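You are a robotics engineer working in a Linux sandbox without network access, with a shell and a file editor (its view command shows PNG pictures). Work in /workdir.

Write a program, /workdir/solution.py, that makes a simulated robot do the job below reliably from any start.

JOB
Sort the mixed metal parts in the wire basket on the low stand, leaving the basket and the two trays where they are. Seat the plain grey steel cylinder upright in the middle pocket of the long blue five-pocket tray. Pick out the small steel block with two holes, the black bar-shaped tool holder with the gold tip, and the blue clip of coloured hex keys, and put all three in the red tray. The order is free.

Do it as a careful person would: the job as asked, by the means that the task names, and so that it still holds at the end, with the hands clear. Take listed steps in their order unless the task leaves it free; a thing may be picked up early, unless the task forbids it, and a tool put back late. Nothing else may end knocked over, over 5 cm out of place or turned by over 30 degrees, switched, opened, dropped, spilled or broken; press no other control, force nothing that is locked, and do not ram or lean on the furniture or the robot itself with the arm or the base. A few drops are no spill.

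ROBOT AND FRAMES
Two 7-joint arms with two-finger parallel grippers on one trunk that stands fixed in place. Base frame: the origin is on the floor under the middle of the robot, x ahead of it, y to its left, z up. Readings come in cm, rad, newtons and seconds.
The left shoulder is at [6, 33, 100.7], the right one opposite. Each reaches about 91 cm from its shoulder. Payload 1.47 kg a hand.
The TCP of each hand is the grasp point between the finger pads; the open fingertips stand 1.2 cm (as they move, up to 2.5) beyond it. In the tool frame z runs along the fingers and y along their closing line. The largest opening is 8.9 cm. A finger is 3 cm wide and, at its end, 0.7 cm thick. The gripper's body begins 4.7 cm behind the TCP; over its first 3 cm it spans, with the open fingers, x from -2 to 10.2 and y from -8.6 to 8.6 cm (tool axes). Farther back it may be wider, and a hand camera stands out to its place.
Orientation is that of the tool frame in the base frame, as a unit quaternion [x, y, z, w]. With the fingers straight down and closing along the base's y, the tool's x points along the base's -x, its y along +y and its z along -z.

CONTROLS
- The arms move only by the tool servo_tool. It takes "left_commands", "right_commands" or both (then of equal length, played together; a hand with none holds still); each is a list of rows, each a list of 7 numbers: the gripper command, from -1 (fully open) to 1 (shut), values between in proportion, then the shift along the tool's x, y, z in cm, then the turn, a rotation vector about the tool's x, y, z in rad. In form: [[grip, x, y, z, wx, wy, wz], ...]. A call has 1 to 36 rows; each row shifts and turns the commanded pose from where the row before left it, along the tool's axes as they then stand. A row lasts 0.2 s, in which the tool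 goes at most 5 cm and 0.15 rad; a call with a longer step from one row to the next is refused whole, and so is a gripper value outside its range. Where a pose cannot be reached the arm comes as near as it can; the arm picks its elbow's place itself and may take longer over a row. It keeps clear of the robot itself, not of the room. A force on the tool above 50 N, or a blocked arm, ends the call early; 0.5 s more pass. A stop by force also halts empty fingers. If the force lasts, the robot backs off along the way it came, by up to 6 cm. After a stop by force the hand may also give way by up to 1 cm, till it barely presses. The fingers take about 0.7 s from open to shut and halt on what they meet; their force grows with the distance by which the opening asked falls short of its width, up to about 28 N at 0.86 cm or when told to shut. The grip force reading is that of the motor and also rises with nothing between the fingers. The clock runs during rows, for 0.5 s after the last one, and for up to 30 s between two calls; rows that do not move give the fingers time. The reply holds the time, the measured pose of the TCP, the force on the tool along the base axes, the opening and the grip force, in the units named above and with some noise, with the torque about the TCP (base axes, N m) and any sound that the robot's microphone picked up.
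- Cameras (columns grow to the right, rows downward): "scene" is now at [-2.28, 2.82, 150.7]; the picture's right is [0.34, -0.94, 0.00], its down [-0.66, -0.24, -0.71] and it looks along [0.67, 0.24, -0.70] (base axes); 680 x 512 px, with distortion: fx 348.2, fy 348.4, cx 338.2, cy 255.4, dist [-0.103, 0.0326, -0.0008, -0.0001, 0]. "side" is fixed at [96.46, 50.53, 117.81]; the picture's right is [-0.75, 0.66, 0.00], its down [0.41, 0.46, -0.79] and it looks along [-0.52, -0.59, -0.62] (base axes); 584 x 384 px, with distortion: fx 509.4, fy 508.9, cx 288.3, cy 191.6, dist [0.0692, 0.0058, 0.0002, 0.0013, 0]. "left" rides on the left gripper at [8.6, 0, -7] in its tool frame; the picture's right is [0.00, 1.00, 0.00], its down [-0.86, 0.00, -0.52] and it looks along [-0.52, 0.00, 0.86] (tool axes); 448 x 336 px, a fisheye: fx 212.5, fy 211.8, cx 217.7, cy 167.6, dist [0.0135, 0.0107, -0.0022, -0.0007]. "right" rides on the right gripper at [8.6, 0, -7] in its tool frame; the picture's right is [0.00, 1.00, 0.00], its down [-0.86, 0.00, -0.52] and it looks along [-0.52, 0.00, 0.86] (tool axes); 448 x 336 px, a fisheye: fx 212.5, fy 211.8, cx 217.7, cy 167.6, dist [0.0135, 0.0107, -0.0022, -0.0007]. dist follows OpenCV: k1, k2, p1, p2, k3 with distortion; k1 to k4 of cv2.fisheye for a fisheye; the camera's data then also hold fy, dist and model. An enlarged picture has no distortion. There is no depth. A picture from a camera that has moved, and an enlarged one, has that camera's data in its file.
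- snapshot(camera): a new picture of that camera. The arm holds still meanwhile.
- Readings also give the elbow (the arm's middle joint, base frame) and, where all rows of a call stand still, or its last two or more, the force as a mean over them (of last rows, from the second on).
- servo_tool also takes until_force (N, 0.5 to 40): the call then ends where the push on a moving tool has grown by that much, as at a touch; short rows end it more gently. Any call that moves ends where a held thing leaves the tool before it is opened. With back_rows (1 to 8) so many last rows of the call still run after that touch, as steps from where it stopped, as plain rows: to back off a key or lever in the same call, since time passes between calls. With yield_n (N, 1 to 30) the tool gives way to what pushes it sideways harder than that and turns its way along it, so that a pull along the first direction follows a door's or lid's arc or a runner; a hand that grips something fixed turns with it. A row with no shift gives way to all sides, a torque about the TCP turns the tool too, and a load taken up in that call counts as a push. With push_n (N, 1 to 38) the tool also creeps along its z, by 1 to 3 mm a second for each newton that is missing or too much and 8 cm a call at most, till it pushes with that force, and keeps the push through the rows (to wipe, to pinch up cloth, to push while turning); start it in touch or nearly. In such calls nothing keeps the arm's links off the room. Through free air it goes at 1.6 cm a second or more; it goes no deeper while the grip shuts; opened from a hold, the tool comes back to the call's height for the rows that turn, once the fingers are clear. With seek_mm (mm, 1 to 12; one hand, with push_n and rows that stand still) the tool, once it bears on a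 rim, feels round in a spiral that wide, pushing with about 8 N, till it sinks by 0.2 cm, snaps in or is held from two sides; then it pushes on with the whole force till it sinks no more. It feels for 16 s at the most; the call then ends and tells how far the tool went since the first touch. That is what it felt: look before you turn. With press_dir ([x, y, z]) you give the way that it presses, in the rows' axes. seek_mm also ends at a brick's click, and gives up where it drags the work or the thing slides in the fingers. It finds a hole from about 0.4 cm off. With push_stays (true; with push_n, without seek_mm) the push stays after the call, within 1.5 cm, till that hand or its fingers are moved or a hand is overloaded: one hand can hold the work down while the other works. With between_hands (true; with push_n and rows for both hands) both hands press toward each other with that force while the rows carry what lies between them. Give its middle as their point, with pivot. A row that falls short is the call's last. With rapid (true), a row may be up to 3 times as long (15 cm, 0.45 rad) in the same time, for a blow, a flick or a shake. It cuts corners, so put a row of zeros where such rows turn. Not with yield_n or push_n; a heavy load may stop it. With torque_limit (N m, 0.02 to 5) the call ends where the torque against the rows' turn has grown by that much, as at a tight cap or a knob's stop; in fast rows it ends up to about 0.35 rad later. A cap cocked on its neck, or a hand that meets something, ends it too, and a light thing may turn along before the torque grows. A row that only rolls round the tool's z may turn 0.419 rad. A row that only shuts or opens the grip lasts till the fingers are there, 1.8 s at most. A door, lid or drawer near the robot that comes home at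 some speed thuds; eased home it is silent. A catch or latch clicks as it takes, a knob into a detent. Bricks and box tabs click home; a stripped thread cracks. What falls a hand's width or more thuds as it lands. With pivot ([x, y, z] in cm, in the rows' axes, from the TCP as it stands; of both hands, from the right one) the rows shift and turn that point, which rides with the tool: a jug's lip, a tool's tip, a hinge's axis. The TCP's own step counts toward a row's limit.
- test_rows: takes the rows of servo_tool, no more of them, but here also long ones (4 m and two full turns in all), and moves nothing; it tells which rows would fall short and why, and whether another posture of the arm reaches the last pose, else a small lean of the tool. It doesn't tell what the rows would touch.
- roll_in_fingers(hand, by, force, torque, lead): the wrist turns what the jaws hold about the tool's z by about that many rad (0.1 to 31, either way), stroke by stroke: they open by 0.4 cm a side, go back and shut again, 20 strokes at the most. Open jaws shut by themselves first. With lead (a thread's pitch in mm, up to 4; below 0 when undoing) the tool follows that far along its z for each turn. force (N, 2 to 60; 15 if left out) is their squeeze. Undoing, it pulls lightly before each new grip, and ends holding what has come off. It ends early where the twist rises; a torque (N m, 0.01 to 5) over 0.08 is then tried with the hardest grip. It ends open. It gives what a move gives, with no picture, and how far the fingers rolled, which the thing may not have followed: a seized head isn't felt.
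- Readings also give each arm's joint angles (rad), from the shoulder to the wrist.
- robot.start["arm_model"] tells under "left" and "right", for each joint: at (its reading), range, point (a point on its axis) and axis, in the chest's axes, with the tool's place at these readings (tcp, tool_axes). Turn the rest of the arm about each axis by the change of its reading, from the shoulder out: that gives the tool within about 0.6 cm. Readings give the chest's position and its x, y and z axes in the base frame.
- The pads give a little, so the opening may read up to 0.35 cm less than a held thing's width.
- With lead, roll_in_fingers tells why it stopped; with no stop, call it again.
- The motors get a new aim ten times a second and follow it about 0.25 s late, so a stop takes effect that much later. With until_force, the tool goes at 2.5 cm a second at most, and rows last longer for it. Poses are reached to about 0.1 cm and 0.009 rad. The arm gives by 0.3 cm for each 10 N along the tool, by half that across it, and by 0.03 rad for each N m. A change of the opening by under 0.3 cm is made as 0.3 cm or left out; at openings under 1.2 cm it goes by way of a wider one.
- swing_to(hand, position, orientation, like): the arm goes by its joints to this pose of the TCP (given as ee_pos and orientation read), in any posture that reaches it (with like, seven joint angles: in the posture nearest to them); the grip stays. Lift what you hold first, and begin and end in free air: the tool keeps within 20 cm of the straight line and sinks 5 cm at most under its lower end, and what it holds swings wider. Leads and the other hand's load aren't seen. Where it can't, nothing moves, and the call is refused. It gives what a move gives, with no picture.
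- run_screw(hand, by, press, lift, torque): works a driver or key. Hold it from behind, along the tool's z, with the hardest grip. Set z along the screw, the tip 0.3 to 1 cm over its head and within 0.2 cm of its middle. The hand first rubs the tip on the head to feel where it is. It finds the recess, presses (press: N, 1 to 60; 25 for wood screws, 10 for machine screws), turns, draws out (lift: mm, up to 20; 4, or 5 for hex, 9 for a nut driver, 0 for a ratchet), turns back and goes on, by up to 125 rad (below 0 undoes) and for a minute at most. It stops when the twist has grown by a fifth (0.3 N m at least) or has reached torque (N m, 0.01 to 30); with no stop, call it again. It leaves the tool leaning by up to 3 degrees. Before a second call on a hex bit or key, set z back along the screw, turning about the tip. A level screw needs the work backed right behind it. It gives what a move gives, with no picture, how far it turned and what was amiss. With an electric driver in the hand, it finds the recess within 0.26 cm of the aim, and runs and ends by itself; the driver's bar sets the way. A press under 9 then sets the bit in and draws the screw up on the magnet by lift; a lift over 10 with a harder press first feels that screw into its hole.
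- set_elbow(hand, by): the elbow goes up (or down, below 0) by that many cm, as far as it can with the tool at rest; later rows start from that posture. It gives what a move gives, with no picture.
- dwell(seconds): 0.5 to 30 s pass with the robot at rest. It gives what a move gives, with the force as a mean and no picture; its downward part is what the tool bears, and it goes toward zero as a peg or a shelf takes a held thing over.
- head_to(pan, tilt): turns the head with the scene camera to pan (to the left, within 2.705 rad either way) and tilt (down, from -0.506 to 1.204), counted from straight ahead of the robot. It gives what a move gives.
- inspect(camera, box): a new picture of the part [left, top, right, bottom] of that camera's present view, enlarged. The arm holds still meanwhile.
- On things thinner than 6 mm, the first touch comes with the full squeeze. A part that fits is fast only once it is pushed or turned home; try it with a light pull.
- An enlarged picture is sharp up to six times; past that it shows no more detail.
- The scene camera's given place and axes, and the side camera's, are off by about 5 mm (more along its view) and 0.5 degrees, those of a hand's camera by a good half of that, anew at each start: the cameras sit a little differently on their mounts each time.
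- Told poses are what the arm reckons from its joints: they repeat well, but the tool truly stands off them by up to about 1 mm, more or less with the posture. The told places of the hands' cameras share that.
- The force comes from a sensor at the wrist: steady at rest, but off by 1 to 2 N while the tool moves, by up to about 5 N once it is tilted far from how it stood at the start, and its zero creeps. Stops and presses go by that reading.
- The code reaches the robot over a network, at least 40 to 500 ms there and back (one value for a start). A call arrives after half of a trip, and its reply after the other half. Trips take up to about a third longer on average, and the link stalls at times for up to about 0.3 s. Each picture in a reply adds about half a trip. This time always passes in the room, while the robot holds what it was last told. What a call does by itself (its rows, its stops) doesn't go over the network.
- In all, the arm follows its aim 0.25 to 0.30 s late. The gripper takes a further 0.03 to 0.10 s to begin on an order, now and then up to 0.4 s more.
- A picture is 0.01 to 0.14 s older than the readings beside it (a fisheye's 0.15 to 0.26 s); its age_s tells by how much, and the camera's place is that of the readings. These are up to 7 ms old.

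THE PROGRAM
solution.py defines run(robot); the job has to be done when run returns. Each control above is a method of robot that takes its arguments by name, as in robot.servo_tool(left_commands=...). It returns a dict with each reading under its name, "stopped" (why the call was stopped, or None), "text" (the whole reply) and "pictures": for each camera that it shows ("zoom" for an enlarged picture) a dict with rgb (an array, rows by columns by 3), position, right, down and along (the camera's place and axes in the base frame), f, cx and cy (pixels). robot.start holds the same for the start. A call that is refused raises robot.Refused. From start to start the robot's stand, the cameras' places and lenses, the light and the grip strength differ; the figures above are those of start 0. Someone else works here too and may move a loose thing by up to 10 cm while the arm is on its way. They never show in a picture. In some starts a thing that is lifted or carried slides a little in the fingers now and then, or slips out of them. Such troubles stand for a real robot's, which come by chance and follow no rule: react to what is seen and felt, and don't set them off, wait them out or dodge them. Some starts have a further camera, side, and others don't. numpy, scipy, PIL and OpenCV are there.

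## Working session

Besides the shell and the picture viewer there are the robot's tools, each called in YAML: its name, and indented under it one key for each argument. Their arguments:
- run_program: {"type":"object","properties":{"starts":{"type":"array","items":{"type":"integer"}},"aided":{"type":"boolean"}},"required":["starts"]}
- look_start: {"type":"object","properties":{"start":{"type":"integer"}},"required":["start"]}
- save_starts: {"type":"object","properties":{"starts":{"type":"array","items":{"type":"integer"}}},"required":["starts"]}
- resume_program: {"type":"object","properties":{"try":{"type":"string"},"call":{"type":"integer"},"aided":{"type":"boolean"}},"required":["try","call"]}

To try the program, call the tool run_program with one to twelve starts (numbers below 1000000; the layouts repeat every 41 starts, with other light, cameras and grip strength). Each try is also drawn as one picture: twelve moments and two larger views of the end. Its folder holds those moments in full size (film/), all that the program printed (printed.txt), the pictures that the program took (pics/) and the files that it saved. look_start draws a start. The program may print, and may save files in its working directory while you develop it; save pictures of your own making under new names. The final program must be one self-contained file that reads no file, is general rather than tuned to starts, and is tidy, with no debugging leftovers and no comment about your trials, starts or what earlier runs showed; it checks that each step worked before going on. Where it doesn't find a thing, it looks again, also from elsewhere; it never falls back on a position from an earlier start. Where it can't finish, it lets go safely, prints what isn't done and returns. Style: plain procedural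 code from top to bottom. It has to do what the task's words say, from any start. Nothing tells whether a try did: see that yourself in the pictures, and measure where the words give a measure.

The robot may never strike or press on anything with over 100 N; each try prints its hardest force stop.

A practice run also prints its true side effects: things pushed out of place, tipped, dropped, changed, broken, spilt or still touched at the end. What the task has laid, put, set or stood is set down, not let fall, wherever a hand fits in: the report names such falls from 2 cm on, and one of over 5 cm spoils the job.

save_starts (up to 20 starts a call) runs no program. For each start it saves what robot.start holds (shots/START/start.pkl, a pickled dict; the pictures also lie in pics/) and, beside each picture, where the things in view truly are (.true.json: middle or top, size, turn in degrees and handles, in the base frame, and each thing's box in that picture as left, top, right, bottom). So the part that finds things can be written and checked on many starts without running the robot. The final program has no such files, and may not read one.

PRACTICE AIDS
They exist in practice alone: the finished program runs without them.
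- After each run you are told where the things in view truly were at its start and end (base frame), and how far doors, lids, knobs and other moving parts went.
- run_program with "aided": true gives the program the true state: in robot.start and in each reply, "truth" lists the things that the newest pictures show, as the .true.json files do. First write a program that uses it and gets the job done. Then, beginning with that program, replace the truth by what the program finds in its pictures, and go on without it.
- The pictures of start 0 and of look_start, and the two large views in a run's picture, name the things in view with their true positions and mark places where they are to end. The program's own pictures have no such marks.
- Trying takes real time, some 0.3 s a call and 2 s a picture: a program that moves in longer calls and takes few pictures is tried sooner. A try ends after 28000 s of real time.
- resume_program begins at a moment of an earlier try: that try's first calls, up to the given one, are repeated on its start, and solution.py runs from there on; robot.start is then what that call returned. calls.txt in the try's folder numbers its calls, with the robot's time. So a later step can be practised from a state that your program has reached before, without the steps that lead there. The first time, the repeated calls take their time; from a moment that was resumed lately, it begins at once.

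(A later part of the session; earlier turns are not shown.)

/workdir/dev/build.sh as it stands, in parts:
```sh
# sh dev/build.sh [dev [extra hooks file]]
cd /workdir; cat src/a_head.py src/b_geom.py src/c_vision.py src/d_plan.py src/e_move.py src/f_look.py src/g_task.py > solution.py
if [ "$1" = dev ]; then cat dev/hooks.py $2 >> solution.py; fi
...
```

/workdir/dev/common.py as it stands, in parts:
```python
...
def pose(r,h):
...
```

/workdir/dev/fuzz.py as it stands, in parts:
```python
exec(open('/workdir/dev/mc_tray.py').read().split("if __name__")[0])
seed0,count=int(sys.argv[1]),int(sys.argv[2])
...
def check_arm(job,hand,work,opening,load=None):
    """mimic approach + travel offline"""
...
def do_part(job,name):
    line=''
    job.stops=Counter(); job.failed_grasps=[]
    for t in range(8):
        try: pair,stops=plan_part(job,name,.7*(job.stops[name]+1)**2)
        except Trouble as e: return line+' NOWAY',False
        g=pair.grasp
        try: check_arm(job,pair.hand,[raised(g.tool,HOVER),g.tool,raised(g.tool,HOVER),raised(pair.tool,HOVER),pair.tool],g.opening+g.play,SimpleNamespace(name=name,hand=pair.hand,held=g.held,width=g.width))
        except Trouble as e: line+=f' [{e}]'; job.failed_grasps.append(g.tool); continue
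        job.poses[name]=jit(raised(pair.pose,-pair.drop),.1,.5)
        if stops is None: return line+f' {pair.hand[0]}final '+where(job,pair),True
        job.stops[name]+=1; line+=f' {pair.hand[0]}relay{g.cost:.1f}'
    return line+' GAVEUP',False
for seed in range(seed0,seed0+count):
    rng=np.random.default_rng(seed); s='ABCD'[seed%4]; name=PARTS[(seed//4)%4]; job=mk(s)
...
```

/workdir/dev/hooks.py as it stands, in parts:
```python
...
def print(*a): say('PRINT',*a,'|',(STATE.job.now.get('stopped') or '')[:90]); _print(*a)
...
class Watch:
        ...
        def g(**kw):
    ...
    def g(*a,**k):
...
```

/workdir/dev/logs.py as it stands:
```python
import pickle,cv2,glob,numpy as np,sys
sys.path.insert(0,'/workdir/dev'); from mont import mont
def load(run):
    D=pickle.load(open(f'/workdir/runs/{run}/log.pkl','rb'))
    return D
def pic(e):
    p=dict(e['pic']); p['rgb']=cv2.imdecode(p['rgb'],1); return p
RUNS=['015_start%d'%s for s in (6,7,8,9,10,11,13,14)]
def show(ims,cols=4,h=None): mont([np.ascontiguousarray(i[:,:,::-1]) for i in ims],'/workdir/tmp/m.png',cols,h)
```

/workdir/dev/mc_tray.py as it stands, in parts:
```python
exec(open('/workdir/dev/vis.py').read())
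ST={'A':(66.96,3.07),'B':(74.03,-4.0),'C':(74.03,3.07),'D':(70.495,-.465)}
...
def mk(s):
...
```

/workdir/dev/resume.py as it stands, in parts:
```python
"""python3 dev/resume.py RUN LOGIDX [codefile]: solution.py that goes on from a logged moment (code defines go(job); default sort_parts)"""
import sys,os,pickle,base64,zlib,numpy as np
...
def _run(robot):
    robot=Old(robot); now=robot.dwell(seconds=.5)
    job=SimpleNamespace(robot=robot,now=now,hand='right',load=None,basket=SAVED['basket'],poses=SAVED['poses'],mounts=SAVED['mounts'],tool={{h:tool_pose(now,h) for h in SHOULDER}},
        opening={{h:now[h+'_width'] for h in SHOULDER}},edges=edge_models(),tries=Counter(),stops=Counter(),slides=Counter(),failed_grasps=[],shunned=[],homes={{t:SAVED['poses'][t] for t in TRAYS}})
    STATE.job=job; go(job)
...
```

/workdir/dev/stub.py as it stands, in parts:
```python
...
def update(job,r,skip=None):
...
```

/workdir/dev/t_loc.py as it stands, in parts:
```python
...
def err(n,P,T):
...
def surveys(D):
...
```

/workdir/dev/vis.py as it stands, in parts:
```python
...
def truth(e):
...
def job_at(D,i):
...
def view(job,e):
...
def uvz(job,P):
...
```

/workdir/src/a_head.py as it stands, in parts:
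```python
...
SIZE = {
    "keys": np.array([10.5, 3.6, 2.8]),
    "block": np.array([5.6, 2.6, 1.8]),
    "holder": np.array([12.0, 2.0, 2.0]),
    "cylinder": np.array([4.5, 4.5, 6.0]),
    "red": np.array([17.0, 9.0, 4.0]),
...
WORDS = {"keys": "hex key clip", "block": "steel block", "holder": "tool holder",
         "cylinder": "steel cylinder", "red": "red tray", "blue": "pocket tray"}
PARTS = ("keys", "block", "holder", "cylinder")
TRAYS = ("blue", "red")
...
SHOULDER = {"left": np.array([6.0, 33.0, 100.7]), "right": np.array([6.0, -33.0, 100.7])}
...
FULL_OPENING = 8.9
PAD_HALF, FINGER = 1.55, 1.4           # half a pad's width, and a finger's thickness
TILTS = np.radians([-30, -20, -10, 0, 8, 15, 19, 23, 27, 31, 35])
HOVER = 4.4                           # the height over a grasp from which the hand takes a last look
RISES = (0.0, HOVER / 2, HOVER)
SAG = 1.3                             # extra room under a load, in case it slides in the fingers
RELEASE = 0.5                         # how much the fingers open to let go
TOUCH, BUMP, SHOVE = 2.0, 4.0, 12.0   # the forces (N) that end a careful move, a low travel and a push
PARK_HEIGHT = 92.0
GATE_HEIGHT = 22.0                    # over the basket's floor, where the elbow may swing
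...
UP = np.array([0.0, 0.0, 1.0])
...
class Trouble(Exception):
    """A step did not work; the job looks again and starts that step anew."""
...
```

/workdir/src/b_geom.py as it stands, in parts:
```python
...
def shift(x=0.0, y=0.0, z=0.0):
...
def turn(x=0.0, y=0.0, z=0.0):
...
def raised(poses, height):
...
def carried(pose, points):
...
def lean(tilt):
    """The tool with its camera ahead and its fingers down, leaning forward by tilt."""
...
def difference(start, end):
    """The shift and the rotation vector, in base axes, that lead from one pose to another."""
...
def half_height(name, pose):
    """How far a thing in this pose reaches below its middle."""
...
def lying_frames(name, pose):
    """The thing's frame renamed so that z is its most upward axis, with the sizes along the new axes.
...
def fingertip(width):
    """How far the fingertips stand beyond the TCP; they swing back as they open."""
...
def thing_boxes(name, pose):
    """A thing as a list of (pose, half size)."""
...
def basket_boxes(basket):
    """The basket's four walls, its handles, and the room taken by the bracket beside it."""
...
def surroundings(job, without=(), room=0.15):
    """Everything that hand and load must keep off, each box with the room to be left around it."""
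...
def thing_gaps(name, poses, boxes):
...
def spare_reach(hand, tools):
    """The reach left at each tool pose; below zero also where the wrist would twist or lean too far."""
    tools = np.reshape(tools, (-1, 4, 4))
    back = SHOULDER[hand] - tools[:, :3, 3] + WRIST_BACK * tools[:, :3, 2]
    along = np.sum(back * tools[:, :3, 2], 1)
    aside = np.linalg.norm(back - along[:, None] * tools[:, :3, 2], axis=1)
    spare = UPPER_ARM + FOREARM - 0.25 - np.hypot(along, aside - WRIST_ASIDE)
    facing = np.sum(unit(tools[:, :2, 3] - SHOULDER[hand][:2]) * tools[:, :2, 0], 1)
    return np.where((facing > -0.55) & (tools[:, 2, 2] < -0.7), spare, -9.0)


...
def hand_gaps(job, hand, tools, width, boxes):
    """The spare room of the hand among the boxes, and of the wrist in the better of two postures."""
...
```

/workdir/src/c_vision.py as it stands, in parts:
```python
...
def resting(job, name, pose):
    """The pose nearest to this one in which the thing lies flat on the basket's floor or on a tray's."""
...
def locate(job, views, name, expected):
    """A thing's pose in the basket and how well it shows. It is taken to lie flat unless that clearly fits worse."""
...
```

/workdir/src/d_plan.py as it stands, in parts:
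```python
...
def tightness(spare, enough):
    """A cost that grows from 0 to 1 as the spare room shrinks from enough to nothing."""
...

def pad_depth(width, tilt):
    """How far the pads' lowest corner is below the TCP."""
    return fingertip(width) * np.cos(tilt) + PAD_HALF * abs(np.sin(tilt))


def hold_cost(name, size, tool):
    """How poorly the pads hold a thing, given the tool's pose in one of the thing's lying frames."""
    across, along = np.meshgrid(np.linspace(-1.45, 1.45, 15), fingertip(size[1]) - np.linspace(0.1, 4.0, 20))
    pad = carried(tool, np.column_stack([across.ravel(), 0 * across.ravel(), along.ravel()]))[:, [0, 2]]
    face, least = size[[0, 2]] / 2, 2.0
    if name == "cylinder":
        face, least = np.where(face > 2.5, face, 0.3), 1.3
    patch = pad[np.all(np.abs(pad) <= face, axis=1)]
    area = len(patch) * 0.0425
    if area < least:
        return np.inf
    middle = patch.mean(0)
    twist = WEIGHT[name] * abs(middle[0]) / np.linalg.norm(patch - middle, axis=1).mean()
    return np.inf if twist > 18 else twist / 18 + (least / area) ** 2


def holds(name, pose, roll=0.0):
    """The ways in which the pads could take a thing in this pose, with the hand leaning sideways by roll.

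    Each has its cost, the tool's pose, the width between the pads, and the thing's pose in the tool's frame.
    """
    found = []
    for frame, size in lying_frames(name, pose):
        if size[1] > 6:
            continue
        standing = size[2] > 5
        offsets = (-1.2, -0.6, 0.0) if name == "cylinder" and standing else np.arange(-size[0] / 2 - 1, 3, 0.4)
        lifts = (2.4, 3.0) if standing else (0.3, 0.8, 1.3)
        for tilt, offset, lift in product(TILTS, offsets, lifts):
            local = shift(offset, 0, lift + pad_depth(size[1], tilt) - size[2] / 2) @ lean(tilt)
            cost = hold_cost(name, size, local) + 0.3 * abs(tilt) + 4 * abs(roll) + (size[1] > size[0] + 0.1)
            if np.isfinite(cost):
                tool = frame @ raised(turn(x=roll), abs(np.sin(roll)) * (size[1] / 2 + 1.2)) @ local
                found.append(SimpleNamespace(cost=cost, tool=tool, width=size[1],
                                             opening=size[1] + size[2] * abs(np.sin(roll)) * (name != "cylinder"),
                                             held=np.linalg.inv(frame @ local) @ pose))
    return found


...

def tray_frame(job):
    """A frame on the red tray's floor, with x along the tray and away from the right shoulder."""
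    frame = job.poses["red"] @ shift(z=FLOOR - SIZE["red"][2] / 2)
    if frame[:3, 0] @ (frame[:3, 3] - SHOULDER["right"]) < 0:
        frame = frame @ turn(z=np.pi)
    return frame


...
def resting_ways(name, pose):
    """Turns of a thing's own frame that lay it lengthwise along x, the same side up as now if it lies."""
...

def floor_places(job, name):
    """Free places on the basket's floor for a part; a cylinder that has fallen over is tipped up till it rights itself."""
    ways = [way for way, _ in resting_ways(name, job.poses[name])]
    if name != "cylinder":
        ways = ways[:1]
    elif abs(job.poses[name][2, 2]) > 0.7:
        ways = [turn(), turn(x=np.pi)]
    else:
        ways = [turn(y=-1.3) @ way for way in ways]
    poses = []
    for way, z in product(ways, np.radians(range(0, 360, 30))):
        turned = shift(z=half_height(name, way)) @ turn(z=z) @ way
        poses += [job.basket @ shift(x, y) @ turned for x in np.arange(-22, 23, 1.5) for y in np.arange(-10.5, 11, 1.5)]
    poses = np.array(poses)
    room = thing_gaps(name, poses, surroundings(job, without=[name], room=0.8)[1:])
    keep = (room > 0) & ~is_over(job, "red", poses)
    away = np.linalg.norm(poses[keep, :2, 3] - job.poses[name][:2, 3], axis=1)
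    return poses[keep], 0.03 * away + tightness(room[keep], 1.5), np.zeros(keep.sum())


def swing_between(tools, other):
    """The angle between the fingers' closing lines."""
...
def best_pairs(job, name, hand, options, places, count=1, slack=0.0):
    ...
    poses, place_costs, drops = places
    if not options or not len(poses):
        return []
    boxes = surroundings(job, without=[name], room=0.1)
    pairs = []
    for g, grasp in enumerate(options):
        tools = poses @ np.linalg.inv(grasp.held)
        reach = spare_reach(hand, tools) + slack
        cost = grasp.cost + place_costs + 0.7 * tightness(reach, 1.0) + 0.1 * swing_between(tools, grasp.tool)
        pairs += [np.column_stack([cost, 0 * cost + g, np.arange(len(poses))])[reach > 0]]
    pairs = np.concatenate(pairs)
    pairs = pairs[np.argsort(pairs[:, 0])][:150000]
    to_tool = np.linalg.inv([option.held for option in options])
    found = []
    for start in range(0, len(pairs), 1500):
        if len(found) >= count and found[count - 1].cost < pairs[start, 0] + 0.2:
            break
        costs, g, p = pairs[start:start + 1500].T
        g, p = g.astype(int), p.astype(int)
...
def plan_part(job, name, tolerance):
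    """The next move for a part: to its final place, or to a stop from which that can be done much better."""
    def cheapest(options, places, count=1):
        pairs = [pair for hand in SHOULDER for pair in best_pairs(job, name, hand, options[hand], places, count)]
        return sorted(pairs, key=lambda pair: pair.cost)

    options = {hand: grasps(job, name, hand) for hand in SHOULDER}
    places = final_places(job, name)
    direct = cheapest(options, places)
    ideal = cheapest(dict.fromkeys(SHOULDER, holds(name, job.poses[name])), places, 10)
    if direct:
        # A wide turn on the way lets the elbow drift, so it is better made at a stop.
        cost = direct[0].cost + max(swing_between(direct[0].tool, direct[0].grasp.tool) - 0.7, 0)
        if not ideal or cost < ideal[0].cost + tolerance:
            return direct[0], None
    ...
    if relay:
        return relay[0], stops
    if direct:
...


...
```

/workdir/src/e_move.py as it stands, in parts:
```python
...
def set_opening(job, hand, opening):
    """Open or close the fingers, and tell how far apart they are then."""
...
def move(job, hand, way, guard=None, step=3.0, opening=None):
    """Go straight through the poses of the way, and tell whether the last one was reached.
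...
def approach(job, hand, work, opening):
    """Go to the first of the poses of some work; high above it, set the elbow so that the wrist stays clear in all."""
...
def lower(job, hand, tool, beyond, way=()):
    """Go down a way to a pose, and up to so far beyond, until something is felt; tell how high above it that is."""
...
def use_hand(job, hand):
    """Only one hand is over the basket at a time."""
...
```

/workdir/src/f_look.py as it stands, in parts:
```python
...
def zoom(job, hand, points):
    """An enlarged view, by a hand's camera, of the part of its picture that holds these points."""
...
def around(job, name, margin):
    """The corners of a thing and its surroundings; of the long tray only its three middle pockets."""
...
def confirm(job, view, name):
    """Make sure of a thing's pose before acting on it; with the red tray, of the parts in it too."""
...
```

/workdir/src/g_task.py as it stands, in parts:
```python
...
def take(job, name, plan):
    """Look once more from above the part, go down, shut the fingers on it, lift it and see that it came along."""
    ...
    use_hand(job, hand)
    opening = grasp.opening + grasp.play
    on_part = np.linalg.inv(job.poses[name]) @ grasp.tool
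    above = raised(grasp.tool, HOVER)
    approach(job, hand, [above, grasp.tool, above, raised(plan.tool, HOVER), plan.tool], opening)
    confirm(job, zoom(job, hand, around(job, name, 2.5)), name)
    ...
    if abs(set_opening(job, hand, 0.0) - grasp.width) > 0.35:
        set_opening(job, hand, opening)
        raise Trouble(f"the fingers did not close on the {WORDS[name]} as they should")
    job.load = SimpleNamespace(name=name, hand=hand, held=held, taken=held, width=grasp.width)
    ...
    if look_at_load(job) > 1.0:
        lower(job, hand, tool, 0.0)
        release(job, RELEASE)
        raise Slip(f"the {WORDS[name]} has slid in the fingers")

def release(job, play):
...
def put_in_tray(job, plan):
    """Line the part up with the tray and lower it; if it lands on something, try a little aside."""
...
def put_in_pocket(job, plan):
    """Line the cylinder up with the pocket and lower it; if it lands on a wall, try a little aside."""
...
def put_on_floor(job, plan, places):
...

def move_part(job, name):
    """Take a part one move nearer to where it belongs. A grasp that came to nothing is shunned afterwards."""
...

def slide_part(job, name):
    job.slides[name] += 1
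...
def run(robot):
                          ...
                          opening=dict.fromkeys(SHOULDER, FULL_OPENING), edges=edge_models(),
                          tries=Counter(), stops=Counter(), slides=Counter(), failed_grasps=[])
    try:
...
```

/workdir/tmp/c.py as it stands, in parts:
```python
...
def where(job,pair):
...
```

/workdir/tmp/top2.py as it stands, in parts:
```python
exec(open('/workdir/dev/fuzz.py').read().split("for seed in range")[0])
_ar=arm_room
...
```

```bash
cd /workdir && export OMP_NUM_THREADS=1 && cp -r src tmp/src_v023 && python3 - <<'EOF'
import re
p='src/d_plan.py'; s=open(p).read()
old=s[s.index('def holds('):s.index('def tray_frame')]
new='''def holds(name, pose):
    """The ways in which the pads could take a thing in this pose.

    Each has its cost, the tool's pose, the width between the pads, and the thing's pose in the tool's frame.
    """
    found = []
    for frame, size in lying_frames(name, pose):
        if size[1] > 6:
            continue
        standing = size[2] > 5
        offsets = (-1.2, -0.6, 0.0) if name == "cylinder" and standing else np.arange(-size[0] / 2 - 1, 3, 0.4)
        lifts = (2.4, 3.0) if standing else (0.3, 0.8, 1.3, 1.8)
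        for tilt, offset, lift in product(TILTS, offsets, lifts):
            local = shift(offset, 0, lift + pad_depth(size[1], tilt) - size[2] / 2) @ lean(tilt)
            cost = hold_cost(name, size, local) + 0.3 * abs(tilt) + (size[1] > size[0] + 0.1)
            if np.isfinite(cost):
                tool = frame @ local
                found.append(SimpleNamespace(cost=cost, tool=tool, width=size[1], held=np.linalg.inv(tool) @ pose))
    return found


def grasps(job, name, hand):
    """Those holds that this hand reaches and has room for, cheapest first, each with the opening to come with."""
    boxes, options = surroundings(job, without=[name]), holds(name, job.poses[name])
    boxes += [(*box, -0.1) for box in thing_boxes(name, job.poses[name])]
    tools = np.array([option.tool for option in options])
    reach, found = spare_reach(hand, tools), []
    for play, width in product((1.6, 0.7), {option.width for option in options}):
        todo = np.flatnonzero((reach > 0) & [option.width == width for option in options])
        room = np.min([hand_gaps(job, hand, raised(tools[todo], rise), width + spare, boxes)
                       for rise, spare in [(0, 0.3), *product(RISES, [play])]], 0)
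        for i, spare in zip(todo[room > 0], room[room > 0]):
            options[i].cost += tightness(reach[i], 1.5) + 0.5 * tightness(spare, 0.3) + 0.5 * (play < 1)
            options[i].cost += shunning(job, tools[i])
            options[i].opening = width + play
            found.append(options[i])
            reach[i] = -1
    return sorted(found, key=lambda grasp: grasp.cost)


'''
s=s.replace(old,new)
s=s.replace('''def pad_depth(width, tilt):''','''def shunning(job, tool):
    """A cost for coming near the poses of the tool at which a step has failed."""
    return sum(weight * np.exp(-np.sum((difference(tool, failed) / [1, 1, 1, 0.15, 0.15, 0.15]) ** 2))
               for failed, weight in job.failures)


def pad_depth(width, tilt):''')
s=s.replace("ways = [turn(y=-1.3) @ way for way in ways]","ways = [turn(y=-1.12) @ way for way in ways]")
open(p,'w').write(s)
for p in ('dev/fuzz.py','dev/mc_tray.py','dev/vis.py','dev/resume.py'):
    s=open(p).read()
    s=s.replace('job.failed_grasps.append(g.tool)','job.failures.append((g.tool,1))').replace('failed_grasps','failures').replace('g.opening+g.play','g.opening')
    open(p,'w').write(s)
EOF
cat > tmp/top.py <<'EOF'
exec(open('/workdir/dev/fuzz.py').read().split("for seed in range")[0])
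for seed in range(seed0,seed0+count):
    rng=np.random.default_rng(seed); s='ABCD'[seed%4]; name='cylinder'; job=mk(s)
    F=tray_frame(job); job.poses['keys']=F@shift(2.6,2.4,1.4); job.poses['block']=F@shift(-4.85,-2.9,.9); job.poses['holder']=F@shift(-2,-.5,1)
    while True:
        P=job.basket@shift(-rng.uniform(4,22),rng.uniform(-12,12),2.25)@turn(z=rng.uniform(0,7))@turn(y=np.pi/2)
        if thing_gaps(name,P[None],surroundings(job,without=[name],room=.0)[1:]).min()>0: break
    job.poses[name]=P; t0=time.time(); head=f'{seed} {s} '+uvz(job,P@turn(y=-np.pi/2)); line=''
    for k in range(5):
      try:
        pair,stops=plan_part(job,name,.7); g=pair.grasp
      except Trouble as e: line+=' NOWAY'; break
      try:
        check_arm(job,pair.hand,[raised(g.tool,HOVER),g.tool,raised(g.tool,HOVER),raised(pair.tool,HOVER),pair.tool],g.opening,SimpleNamespace(name=name,hand=pair.hand,held=g.held,width=g.width))
        line+=f' {pair.hand} {pair.cost:.1f} pick '+uvz(job,g.tool)+' place '+uvz(job,pair.tool); break
      except Trouble as e: line+=' '+str(e); job.failures.append((g.tool,1))
    print(head,line,'%.0fs'%(time.time()-t0),flush=True)
EOF
(timeout 500 python3 tmp/top.py 0 20 > tmp/a.txt & timeout 500 python3 tmp/top.py 20 20 > tmp/b.txt; wait); cat tmp/a.txt tmp/b.txt | sed -E 's/ z[0-9.]+//g' | grep -E "wrist|NOWAY|way"
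```

```text
1 B (u13.2 v10.8 az13 t0)  NOWAY 1s
4 A (u21.0 v0.3 az-13 t0)  wrist -0.77 wrist -0.91 wrist -1.18 wrist -0.53 left 1.8 pick (u21.7 v-0.1 az-13 t-20) place (u19.2 v-0.8 az105 t44) 10s
5 B (u18.5 v7.4 az162 t0)  NOWAY 1s
14 C (u19.0 v-3.3 az-123 t0)  wrist -0.00 left 0.8 pick (u18.9 v-3.7 az57 t31) place (u19.0 v-2.4 az45 t-33) 5s
16 A (u14.2 v-1.7 az-7 t0)  wrist -0.57 right 0.7 pick (u14.5 v-1.9 az-7 t19) place (u15.1 v-2.0 az-75 t-45) 4s
22 C (u10.6 v-7.2 az-9 t0)  wrist -0.44 wrist -0.88 wrist -0.03 left 2.2 pick (u11.6 v-7.9 az-9 t-20) place (u7.8 v-6.0 az-105 t44) 9s
27 D (u16.6 v-4.5 az4 t0)  wrist -1.84 wrist -1.18 left 1.0 pick (u16.3 v-4.2 az4 t-20) place (u16.0 v0.5 az45 t44) 7s
31 D (u20.3 v-10.4 az-135 t0)  NOWAY 2s
33 B (u12.0 v1.6 az-41 t0)  wrist -1.15 wrist -1.11 wrist -1.48 wrist -0.90 wrist -1.38 10s
34 C (u15.7 v-0.4 az-89 t0)  wrist -0.09 left 0.7 pick (u15.1 v-0.9 az91 t27) place (u14.9 v2.3 az75 t-37) 4s
37 B (u16.7 v3.9 az-17 t0)  NOWAY 2s
```

```bash
cd /workdir && export OMP_NUM_THREADS=1 && python3 - <<'EOF'
p='src/d_plan.py'; s=open(p).read()
old=s[s.index('def floor_places('):s.index('    poses = []\n    for way, z in product(ways, np.radians(range(0, 360, 30)))')]
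new='''def floor_places(job, name):
    """Free places on the basket's floor for a part.

    A cylinder that lies, or another part that stands on end, is tipped so far that it settles the usual way up.
    """
    ways = [way for way, _ in resting_ways(name, job.poses[name])]
    standing = abs(job.poses[name][2, SIZE[name].argmax()]) > 0.7
    if name == "cylinder":
        ways = [turn(), turn(x=np.pi)] if standing else [turn(y=-TIPPING) @ way for way in ways]
    else:
        ways = [turn(y=np.pi / 2 - TIPPING) @ way for way in ways] if standing else ways[:1]
'''
s=s.replace(old,new)
s=s.replace('''        cost = grasp.cost + place_costs + 0.7 * tightness(reach, 1.0) + 0.1 * swing_between(tools, grasp.tool)
''','''        cost = grasp.cost + place_costs + 0.7 * tightness(reach, 1.0) + 0.1 * swing_between(tools, grasp.tool)
        cost += tightness(-tools[:, 2, 2] - STEEP, np.cos(TILTS[-1]) - STEEP)
''')
s=s.replace('''    """The next move for a part: to its final place, or to a stop from which that can be done much better."""''',
'''    """The next move for a part, if any: to its final place, or to a stop from which that can be done much better."""''')
s=s.replace('''    if direct:
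        return direct[0], None
    raise Trouble(f"there is no way to move the {WORDS[name]}")
''','''    return direct[0] if direct else None, None


def plan_drag(job, name):
    """How to draw a part along the floor into the open, with the shut fingers pressed on its top; None if it cannot be."""
    pose, boxes = job.poses[name], surroundings(job, without=[name])
    if pose[2, 3] - half_height(name, pose) > job.basket[2, 3] + 0.3:
        return None
    frame, size = lying_frames(name, pose)[0]
    top, walls = carried(frame, size * UP / 2), [(*box, 0.0) for box in basket_boxes(job.basket)]
    hands = np.array([turn(z=z) @ lean(tilt) @ shift(np.sign(tilt) * PAD_HALF, 0, -fingertip(0))
                      for z, tilt in product(np.radians(range(0, 360, 15)), TILTS)])
    found = []
    for angle, length in product(np.radians(range(0, 360, 15)), (3.0, 5.0, 8.0)):
        way = np.array([np.cos(angle), np.sin(angle), 0.0])
        path = np.array([shift(*(gone * way)) for gone in np.arange(length + 1)])
        room = thing_gaps(name, path @ pose, boxes[1:])
        if room[1:].min() < min(room[0], 0) or room[-1] < 1:
            continue
        starts = shift(*(top - way * size[:2].min() / 4)) @ hands
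        ends = path[-1] @ starts
        cost = 0.05 * length + tightness(room[-1], 3.0) + tightness(thing_gaps(name, path[-1] @ pose, walls), 7.0)
        for hand in SHOULDER:
            reach = np.minimum(spare_reach(hand, starts), spare_reach(hand, ends))
            spare = np.min([hand_gaps(job, hand, tools, 0.0, boxes) for tools in (starts, raised(starts, HOVER), ends)], 0)
            costs = cost + np.abs(hands[:, 2, 0]) + tightness(reach, 2.0) + tightness(spare, 1.0)
            found += [SimpleNamespace(cost=costs[i], hand=hand, start=starts[i], step=path[-1])
                      for i in np.flatnonzero((reach > 0) & (spare > 0))]
    return min(found, key=lambda plan: plan.cost + shunning(job, plan.start), default=None)
''')
open(p,'w').write(s)

p='src/b_geom.py'; s=open(p).read()
s=s.replace("(tools[:, 2, 2] < -0.7)","(tools[:, 2, 2] < -STEEP)")
open(p,'w').write(s)

p='src/a_head.py'; s=open(p).read()
s=s.replace('''PAD_HALF, FINGER = 1.55, 1.4           # half a pad's width, and a finger's thickness
TILTS = np.radians([-30, -20, -10, 0, 8, 15, 19, 23, 27, 31, 35])
''','''PAD_HALF, FINGER = 1.55, 1.4          # half a pad's width, and a finger's thickness
TILTS = np.radians([-30, -20, -10, 0, 8, 15, 19, 23, 27, 31, 35])
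STEEP = 0.7                           # the cosine of the greatest lean of the hand
TIPPING = 1.12                        # how far a part is tipped to set it up or to lay it down
AWKWARD = 1.5                         # the cost from which a grasp is a last resort
''')
s=s.replace('''RELEASE = 0.5                         # how much the fingers open to let go
''','''RELEASE = 0.5                         # how much the fingers open to let go
PRESS = 0.4                           # how far past a touch the fingers aim, to draw a part along
''')
open(p,'w').write(s)

p='src/c_vision.py'; s=open(p).read()
s=s.replace('''    if name == "cylinder":
        ways += [turn(y=np.pi / 2)]
    elif name in PARTS:
''','''    if name in ("cylinder", "block"):
        ways += [turn(y=np.pi / 2)]
    if name in ("keys", "block", "holder"):
''')
open(p,'w').write(s)

p='src/g_task.py'; s=open(p).read()
s=s.replace('''    opening = grasp.opening + grasp.play
''','').replace("plan.tool], opening)","plan.tool], grasp.opening)").replace("        set_opening(job, hand, opening)\n        raise Trouble(f\"the fingers did","        set_opening(job, hand, grasp.opening)\n        raise Trouble(f\"the fingers did")
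s=s.replace('''        lower(job, hand, tool, 0.0)
        release(job, RELEASE)
        raise Slip''','''        if grasp.cost < AWKWARD:
            lower(job, hand, tool, 0.0)
            release(job, RELEASE)
        raise Slip''')
old=s[s.index('def move_part('):s.index('def slide_part(')]
new='''def drag_part(job, name, plan):
    """Press the shut fingers on a part and draw it along the floor."""
    hand, before = plan.hand, job.poses[name]
    job.failures.append((plan.start, 0.5))
    use_hand(job, hand)
    approach(job, hand, [raised(plan.start, HOVER), plan.start, plan.step @ plan.start], 0.0)
    confirm(job, zoom(job, hand, around(job, name, 2.5)), name)
    if abs(lower(job, hand, shift(*(job.poses[name] - before)[:3, 3]) @ plan.start, 0.9)) > 0.8:
        raise Trouble(f"the fingers did not find the top of the {WORDS[name]}")
    pressed = raised(job.tool[hand], -PRESS)
    move(job, hand, [pressed, plan.step @ pressed], SHOVE, step=0.3)
    rise(job, hand)


def move_part(job, name):
    """Take a part one move nearer to where it belongs. A grasp that came to nothing is shunned afterwards."""
    job.tries[name] += 1
    plan, stops = plan_part(job, name, 0.7 * (job.stops[name] + 1) ** 2)
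    drag = plan_drag(job, name) if not plan or (stops and plan.grasp.cost > AWKWARD) else None
    if drag:
        job.stops[name] = 0
        return drag_part(job, name, drag)
    if not plan:
        raise Trouble(f"there is no way to move the {WORDS[name]}")
    try:
        take(job, name, plan)
        if stops:
            put_on_floor(job, plan, stops)
            job.stops[name] += 1
        elif name == "cylinder":
            put_in_pocket(job, plan)
        else:
            put_in_tray(job, plan)
    except Slip:
        job.failures.append((plan.grasp.tool, 0.2))
        raise
    except Trouble:
        job.failures.append((plan.grasp.tool, 1.0))
        job.stops[name] = 0
        raise


'''
s=s.replace(old,new).replace("failed_grasps=[]","failures=[]")
open(p,'w').write(s)
EOF
cat > dev/beside.py <<'EOF'
"""parts that came down right beside the blue tray"""
exec(open('/workdir/dev/fuzz.py').read().split("for seed in range")[0])
for seed in range(seed0,seed0+count):
    rng=np.random.default_rng(seed); s='ABCD'[seed%4]; name=PARTS[(seed//4)%3]; job=mk(s); F=tray_frame(job)
    for n in PARTS[:PARTS.index(name)]: job.poses[n]=F@{'keys':shift(2.6,2.4,1.4),'block':shift(-4.85,-2.9,.9),'holder':shift(-2,-.5,1)}[n]
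    yaw=np.radians(rng.choice([0,rng.uniform(-12,12)])); gap=rng.choice([0,rng.uniform(0,1.5)]); w=SIZE[name][1]/2*np.cos(yaw)+SIZE[name][0]/2*abs(np.sin(yaw))*(name!='cylinder')
    v={'keys':4.5,'block':-5,'holder':-1,'cylinder':3}[name]+rng.uniform(-2,2)
    P=job.basket@shift(-(-.93+2.7+gap+w),v,SIZE[name][2]/2)@turn(z=np.pi/2+yaw)
    job.poses[name]=P; t0=time.time(); head=f'{seed} {s} {name} gap {gap:.1f} yaw {np.degrees(yaw):.0f}'
    line,ok=do_part(job,name)
    print('ok ' if ok else 'BAD',head,line,'%.0fs'%(time.time()-t0),flush=True)
EOF
python3 - <<'EOF'
p='/workdir/dev/fuzz.py'; s=open(p).read()
s=s.replace('''        try: pair,stops=plan_part(job,name,.7*(job.stops[name]+1)**2)
        except Trouble as e: return line+' NOWAY',False
''','''        pair,stops=plan_part(job,name,.7*(job.stops[name]+1)**2)
        t1=time.time(); drag=plan_drag(job,name) if not pair or (stops and pair.grasp.cost>AWKWARD) else None
        if drag:
            job.failures.append((drag.start,.5)); job.stops[name]=0
            try: check_arm(job,drag.hand,[raised(drag.start,HOVER),drag.start,drag.step@drag.start],0.)
            except Trouble as e: line+=f' [drag {e}]'; continue
            job.poses[name]=drag.step@job.poses[name]; d=job.basket[:3,:3].T@drag.step[:3,3]
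            line+=f' {drag.hand[0]}drag({-d[0]:.0f},{d[1]:.0f} t{np.degrees(np.arcsin(drag.start[2,0])):.0f} {time.time()-t1:.0f}s)'; continue
        if not pair: return line+' NOWAY',False
''').replace("line+=f' {pair.hand[0]}relay{g.cost:.1f}'","line+=f' {pair.hand[0]}relay{g.cost:.1f}'; job.poses[name]=resting(job,name,job.poses[name])")
s=s.replace("return line+f' {pair.hand[0]}final '+where(job,pair),True","return line+f' {pair.hand[0]}final{g.cost:.1f} '+where(job,pair)[:6],True")
open(p,'w').write(s)
EOF
(timeout 550 python3 dev/beside.py 0 18 > tmp/a.txt 2>&1 & timeout 550 python3 dev/beside.py 18 18 > tmp/b.txt 2>&1; wait); cat tmp/a.txt tmp/b.txt
```

```text
ok  0 A keys gap 0.0 yaw 3  lrelay0.7 rfinal0.4 -0.70  9s
ok  1 B keys gap 0.2 yaw 0  ldrag(3,-1 t31 2s) rfinal0.9 -0.16  8s
ok  2 C keys gap 0.0 yaw 0  ldrag(3,1 t15 2s) rfinal1.8  1.30  9s
ok  3 D keys gap 0.0 yaw 0  lrelay1.5 rfinal0.5 -0.53  8s
ok  4 A block gap 1.5 yaw 11  lrelay1.1 rfinal0.6 -0.28  6s
ok  5 B block gap 0.8 yaw 0  rrelay1.4 rfinal0.7  0.03  4s
ok  6 C block gap 0.0 yaw 1  ldrag(3,-1 t19 2s) lrelay0.4 rfinal0.9  0.55  8s
ok  7 D block gap 1.2 yaw 3  lrelay1.4 rfinal0.7 -0.14  4s
ok  8 A holder gap 0.5 yaw 0  ldrag(3,1 t-10 3s) rfinal1.2  2.12  16s
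ok  9 B holder gap 0.0 yaw 9  rdrag(3,1 t19 3s) rfinal1.7  2.50  11s
ok  10 C holder gap 0.0 yaw 0  ldrag(3,1 t15 2s) lrelay0.5 rfinal1.8  2.92  16s
ok  11 D holder gap 0.0 yaw -9  rdrag(3,1 t8 2s) rfinal1.4  2.25  12s
ok  12 A keys gap 0.3 yaw -6  lrelay0.7 rfinal0.4 -0.70  7s
ok  13 B keys gap 1.2 yaw 9  rrelay0.4 rfinal0.9 -0.16  5s
ok  14 C keys gap 0.0 yaw 8  ldrag(3,-1 t19 1s) rfinal1.8  1.31  6s
ok  15 D keys gap 0.5 yaw 5  lrelay1.0 rfinal0.5 -0.53  6s
ok  16 A block gap 0.0 yaw 2  rdrag(3,1 t8 2s) rfinal0.6 -0.28  6s
ok  17 B block gap 0.0 yaw 0  rdrag(3,1 t8 2s) rfinal0.7  0.03  6s
ok  18 C block gap 0.4 yaw 0  rdrag(3,1 t15 3s) rfinal0.9  0.55  8s
ok  19 D block gap 0.4 yaw 0  lrelay1.4 rfinal0.7 -0.13  5s
ok  20 A holder gap 0.0 yaw 0  ldrag(3,4 t-10 3s) rfinal1.2  2.12  19s
ok  21 B holder gap 1.1 yaw 0  rdrag(3,1 t15 3s) rfinal1.7  2.49  12s
ok  22 C holder gap 0.0 yaw -3  ldrag(3,1 t15 3s) rfinal1.7  3.23  10s
ok  23 D holder gap 0.2 yaw 0  ldrag(3,1 t8 3s) rfinal1.4  2.23  13s
ok  24 A keys gap 0.0 yaw -4  lrelay0.7 rfinal0.4 -0.70  7s
ok  25 B keys gap 0.0 yaw -8  ldrag(3,1 t23 2s) rfinal0.9 -0.15  7s
ok  26 C keys gap 0.0 yaw -0  ldrag(3,0 t19 2s) rfinal1.8  1.29  7s
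ok  27 D keys gap 0.0 yaw 0  lrelay1.4 rfinal0.5 -0.53  7s
ok  28 A block gap 1.1 yaw 0  lrelay1.4 rfinal0.6 -0.28  5s
ok  29 B block gap 0.8 yaw -11  rrelay1.4 rfinal0.7  0.03  4s
ok  30 C block gap 0.0 yaw -6  ldrag(3,-1 t27 2s) lrelay0.4 rfinal0.9  0.55  8s
ok  31 D block gap 0.0 yaw 0  rdrag(3,-1 t8 2s) rfinal0.7 -0.14  6s
ok  32 A holder gap 0.6 yaw -8  ldrag(3,1 t0 2s) rfinal1.2  2.14  14s
ok  33 B holder gap 1.4 yaw 0  rdrag(2,2 t15 3s) rfinal1.7  2.49  10s
ok  34 C holder gap 0.4 yaw 0  ldrag(3,1 t15 2s) rfinal1.8  2.92  10s
ok  35 D holder gap 0.0 yaw -4  ldrag(3,1 t15 2s) rfinal1.4  2.24  12s
```

```bash
cd /workdir && export OMP_NUM_THREADS=1 && sed -i 's/0.3 \* abs(tilt) + (size\[1\] > size\[0\] + 0.1)/0.3 * abs(tilt) + AWKWARD * (size[1] > size[0] + 0.1)/' src/d_plan.py && grep -h "PLAN" runs/022_start3[0-3]/notes.txt | cut -c1-130; cat dev/t_loc.py
```

```text
  78.6 PLAN keys left relay cost 0.33 pick (u7.1 v6.0 z3.3 az-45 t0) place (u7.0 v6.2 z3.3 az-135 t-0) drop 0.0 4s
 158.4 PLAN keys right final cost -0.53 pick (u7.1 v4.0 z3.7 az45 t35) place (u-10.7 v1.1 z4.1 az45 t35) drop 0.0 3s
 280.9 PLAN block right final cost 0.18 pick (u6.9 v-7.8 z3.2 az45 t15) place (u-11.9 v-4.5 z3.6 az44 t15) drop 0.0 2s
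 394.1 PLAN holder right final cost 2.28 pick (u16.0 v-4.8 z3.2 az45 t19) place (u-11.1 v-4.8 z5.3 az41 t9) drop 0.0 7s
 461.7 PLAN cylinder left final cost 0.59 pick (u17.0 v8.0 z5.1 az-0 t15) place (u-1.0 v0.4 z5.5 az1 t15) drop 0.0 2s
  64.2 PLAN keys left relay cost 0.42 pick (u7.3 v6.1 z3.6 az-45 t15) place (u8.6 v5.8 z3.6 az15 t15) drop 0.0 4s
 152.7 PLAN keys right final cost -0.14 pick (u10.9 v1.9 z3.7 az14 t35) place (u-10.5 v-1.6 z4.1 az45 t35) drop 0.0 3s
 262.9 PLAN block right relay cost 0.54 pick (u7.1 v-7.8 z3.3 az45 t0) place (u7.0 v-4.3 z3.3 az45 t-0) drop 0.0 3s
 315.1 PLAN block right final cost -0.03 pick (u7.2 v-5.5 z3.2 az44 t19) place (u-11.6 v-5.5 z3.6 az40 t19) drop 0.0 2s
 417.5 PLAN holder right final cost 2.61 pick (u16.1 v-5.5 z3.3 az45 t27) place (u-11.6 v-5.4 z5.5 az46 t17) drop 0.0 5s
 475.3 PLAN cylinder right final cost 0.67 pick (u17.1 v8.0 z5.2 az30 t31) place (u-0.8 v0.5 z5.6 az29 t31) drop 0.0 2s
  63.5 PLAN keys left relay cost 0.39 pick (u7.1 v6.0 z3.5 az-45 t8) place (u7.0 v4.2 z3.5 az45 t8) drop 0.0 4s
 132.6 PLAN keys right final cost 1.07 pick (u7.0 v-0.9 z3.7 az45 t35) place (u-10.6 v-2.4 z4.1 az41 t35) drop 0.0 3s
 271.3 PLAN block left relay cost 0.54 pick (u7.0 v-7.8 z3.3 az45 t0) place (u7.0 v-4.3 z3.3 az45 t-0) drop 0.0 2s
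 335.3 PLAN block right final cost 0.44 pick (u7.0 v-5.2 z3.3 az45 t27) place (u-11.7 v-5.1 z3.7 az39 t27) drop 0.0 2s
 383.9 PLAN block right final cost 1.78 pick (u5.7 v-6.2 z3.2 az48 t23) place (u-11.2 v-5.1 z3.6 az39 t23) drop 0.0 2s
 485.7 PLAN holder left relay cost 0.49 pick (u16.0 v-0.8 z3.4 az-135 t-0) place (u11.5 v1.7 z3.4 az-135 t0) drop 0.0 6s
 556.8 PLAN holder right final cost 3.06 pick (u11.6 v-2.5 z3.3 az45 t35) place (u-11.5 v-5.1 z5.4 az42 t25) drop 0.0 5s
 613.9 PLAN holder left relay cost 0.59 pick (u3.6 v-0.9 z4.8 az-73 t12) place (u8.6 v1.7 z3.4 az-105 t-0) drop 0.0 4s
 679.4 PLAN holder right final cost 3.12 pick (u6.5 v-2.1 z3.3 az75 t35) place (u-11.5 v-5.1 z5.4 az42 t25) drop 0.0 4s
 730.5 PLAN holder right final cost 3.14 pick (u6.4 v-2.0 z3.3 az75 t35) place (u-11.7 v-5.1 z5.4 az46 t25) drop 0.0 4s
 789.5 PLAN cylinder left final cost 0.57 pick (u17.0 v7.9 z5.1 az-45 t19) place (u-0.9 v0.4 z5.5 az-37 t19) drop 0.0 2s
 845.6 PLAN cylinder left final cost 0.59 pick (u17.0 v7.8 z5.1 az-45 t19) place (u-1.1 v0.3 z5.5 az-37 t19) drop 0.0 2s
  63.0 PLAN keys left relay cost 0.35 pick (u7.7 v5.9 z3.3 az-45 t0) place (u7.0 v5.4 z3.3 az45 t0) drop 0.0 5s
 133.4 PLAN keys right final cost -0.53 pick (u6.8 v4.3 z3.7 az45 t35) place (u-10.5 v1.1 z4.1 az45 t35) drop 0.0 3s
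 235.2 PLAN block right final cost 0.35 pick (u7.1 v-7.9 z3.2 az45 t15) place (u-11.8 v-4.4 z3.6 az45 t15) drop 0.0 2s
 331.4 PLAN holder right final cost 2.35 pick (u16.1 v-4.9 z3.3 az45 t23) place (u-11.4 v-4.7 z5.3 az45 t13) drop 0.0 7s
 388.2 PLAN cylinder left final cost 0.58 pick (u17.1 v7.9 z5.1 az-45 t15) place (u-0.8 v0.4 z5.5 az-44 t15) drop 0.0 2s
"""re-run logged surveys: python dev/t_loc.py RUN[:idx,idx] ..."""
exec(open('/workdir/dev/vis.py').read())
def err(n,P,T):
    d=P[:3,3]-T[:3,3]; a=0 if n=='cylinder' else (np.degrees(heading(P)-heading(T))+90)%180-90
    return d,a,np.degrees(np.arccos(min(np.abs(P[2,:3]).max(),1)))
def surveys(D):
    L=D['log']; i=0
    while i<len(L):
        if L[i]['tag']=='survey':
            yield i+3
            i+=4
            while i<len(L) and L[i]['tag']=='survey' and abs(L[i]['now']['time']-L[i-1]['now']['time'])<0: i+=4
        else: i+=1
def redo(D,k):
    job=job_at(D,k); E=D['log'][k-3:k+1]; V=[view(job,e) for e in E]; T={};tl={}
    for e in E: a,b=truth(e); T.update(a); tl.update(b)
    before,job.poses=job.poses,{}; line=''
    for n in (*TRAYS,"cylinder","keys","holder","block"):
        P,sc=locate(job,V,n,before.get(n))
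        if sc>FAINT: job.poses[n]=P
        if n not in T: line+=f' | {n[:3]} {sc:.2f} ?'; continue
        d,a,t=err(n,P,T[n]); bad=np.hypot(*d[:2])>.5 or abs(d[2])>.25 or abs(a)>3 or (abs(t-tl[n])>4 and abs(tl[n]-90)>4)
        line+=f' | {n[:3]} {sc:.2f}'+(f' **{d} a{a:.0f} t{t:.0f}/{tl[n]}' if bad else '')
    return job,V,T,line
if __name__=='__main__':
    for a in sys.argv[1:]:
        run,_,idx=a.partition(':'); D=load(run)
        for k in (map(int,idx.split(',')) if idx else surveys(D)):
            t0=time.time(); job,V,T,line=redo(D,k); print(run,k,line,'%.0fs'%(time.time()-t0),flush=True)
```

```bash
cd /workdir && export OMP_NUM_THREADS=1 && python3 dev/t_loc.py 023_start43:66,78,90,116 2>&1 | cut -c1-200; cat > tmp/t_blk.py <<'EOF'
exec(open('/workdir/dev/t_loc.py').read().split("if __name__")[0])
for run in sys.argv[1:]:
    D=load(run); out=''
    for k in surveys(D):
        job=job_at(D,k); E=D['log'][k-3:k+1]
        if any(e['tag']!='survey' for e in E): continue
        V=[view(job,e) for e in E]; T={};tl={}
        for e in E: a,b=truth(e); T.update(a); tl.update(b)
        if 'block' not in T: continue
        before=job.poses; job.poses={}
        for n in (*TRAYS,"cylinder","keys","holder"):
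            if n in T and tl[n]<3: job.poses[n]=T[n]
        P,sc=locate(job,V,'block',None); d,a,t=err('block',P,T['block'])
        out+=f' {sc:.2f}'+(f'**{k}{d}' if np.linalg.norm(d)>.6 else '')+('STANDING' if abs(P[2,0])>.7 else '')
    print(run,out,flush=True)
EOF
(timeout 500 python3 tmp/t_blk.py 022_start{29,30,31,32,33,34} > tmp/a.txt 2>&1 & timeout 500 python3 tmp/t_blk.py 022_start{35,36,37,38,39,40} > tmp/b.txt 2>&1; wait); cat tmp/a.txt tmp/b.txt
```

```text
023_start43 66  | blu 0.80 | red 0.76 | cyl 0.67 | key 0.74 | hol 0.80 | blo 0.36 **[-1.52  0.91 -1.84] a60 t0/90 9s
023_start43 78  | blu 0.80 | red 0.76 | cyl 0.68 | key 0.73 | hol 0.80 | blo 0.44 **[0.18 0.04 0.06] a5 t0/90 9s
023_start43 90  | blu 0.79 | red 0.77 | cyl 0.60 | key 0.70 | hol 0.82 | blo 0.40 **[-1.56  0.52 -1.84] a67 t0/90 8s
023_start43 116  | blu 0.75 | red 0.79 | cyl 0.59 | key 0.43 | hol 0.64 **[-0.48  0.71 -1.65] a-5 t14/16 | blo 0.44 7s
022_start29  0.56 0.55 0.59 0.56 0.56 0.59 0.57 0.56 0.53 0.77 0.64 0.64 0.52 0.52
022_start30  0.64 0.62 0.60 0.64 0.62 0.71 0.62 0.66 0.67
022_start31  0.53 0.45 0.45 0.46 0.46 0.46 0.47 0.71 0.58 0.59 0.59
022_start32  0.67 0.66 0.67 0.67 0.67 0.66 0.65 0.53 0.75 0.61 0.62 0.61 0.62 0.61 0.40**101[ 2.26  5.74 -0.11] 0.33**107[1.97 5.82 0.35] 0.38**115[ 2.27  5.84 -0.07]
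022_start33  0.62 0.62 0.63 0.63 0.65 0.69 0.63**49[-0.28 -0.01  2.34] 0.54 0.57
022_start34  0.57 0.58 0.59 0.59 0.60 0.58 0.50 0.75 0.53 0.56 0.58 0.54
022_start35  0.52 0.50 0.50 0.51 0.52 0.49 0.75 0.63 0.62 0.64
022_start36  0.60 0.60 0.60 0.63 0.59 0.57 0.59 0.78 0.67 0.66 0.70 0.70
022_start37  0.57 0.56 0.56 0.57 0.60 0.53 0.76 0.57 0.68 0.66
022_start38  0.59 0.59 0.58 0.57 0.59 0.60 0.58 0.77 0.65 0.63 0.65 0.65 0.48**88[2.5  5.59 0.27] 0.59
022_start39  0.59 0.60 0.60 0.63 0.62 0.77 0.62 0.66 0.68
022_start40  0.62 0.64 0.58 0.64 0.62 0.58 0.78 0.64 0.66 0.63
```

```bash
cd /workdir && export OMP_NUM_THREADS=1 && cat dev/see.py; sed -n 30,60p dev/vis.py; python3 dev/see.py 023_start43:63,64,65,66
```

```text
exec(open('/workdir/dev/vis.py').read())
ims=[]
for a in sys.argv[1:]:
    run,idx=a.split(':'); D=load(run)
    for i in idx.split(','): ims.append(pic(D['log'][int(i)])['rgb'])
show(ims,min(len(ims),4))
def uvz(job,P):
    L=np.linalg.inv(job.basket)@P; return f'(u{-L[0,3]:.1f} v{L[1,3]:.1f} z{L[2,3]:.1f} az{np.degrees(heading(P)):.0f} t{np.degrees(np.arcsin(np.clip(P[2,0],-1,1))):.0f})'
def draw(job,v,poses,zoom=2,crop=None):
    im=cv2.resize(np.clip(v.rgb*255,0,255).astype(np.uint8),None,fx=zoom,fy=zoom,interpolation=cv2.INTER_CUBIC); allp=[]
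    for n,P in poses.items():
        pts,nor,_,_=job.edges[n.rstrip('_')]; pts,nor=carried(P,pts),nor@P[:3,:3].T
        fr=np.sum(nor[:,:2]*unit(pts-v.pose[:3,3])[:,None],-1)<0; b=np.sum(nor[:,0]*nor[:,1],-1)
        seen=(fr[:,0]!=fr[:,1])|(fr.all(1)&((b<.5)|(b>.999)))
        px=(project(v.picture,v.pose,pts[seen])+.5)*zoom-.5; allp.append(px)
        for x,y in px:
            if abs(x)<9999 and abs(y)<9999: cv2.circle(im,(int(round(x)),int(round(y))),0 if zoom<4 else 1,(255,0,255) if n[-1]=='_' else (0,255,0),-1)
    if crop:
        px=np.concatenate(allp); a=np.maximum(px.min(0)-crop*zoom,0).astype(int); b=(px.max(0)+crop*zoom).astype(int); im=im[a[1]:b[1],a[0]:b[0]]
    return im
```

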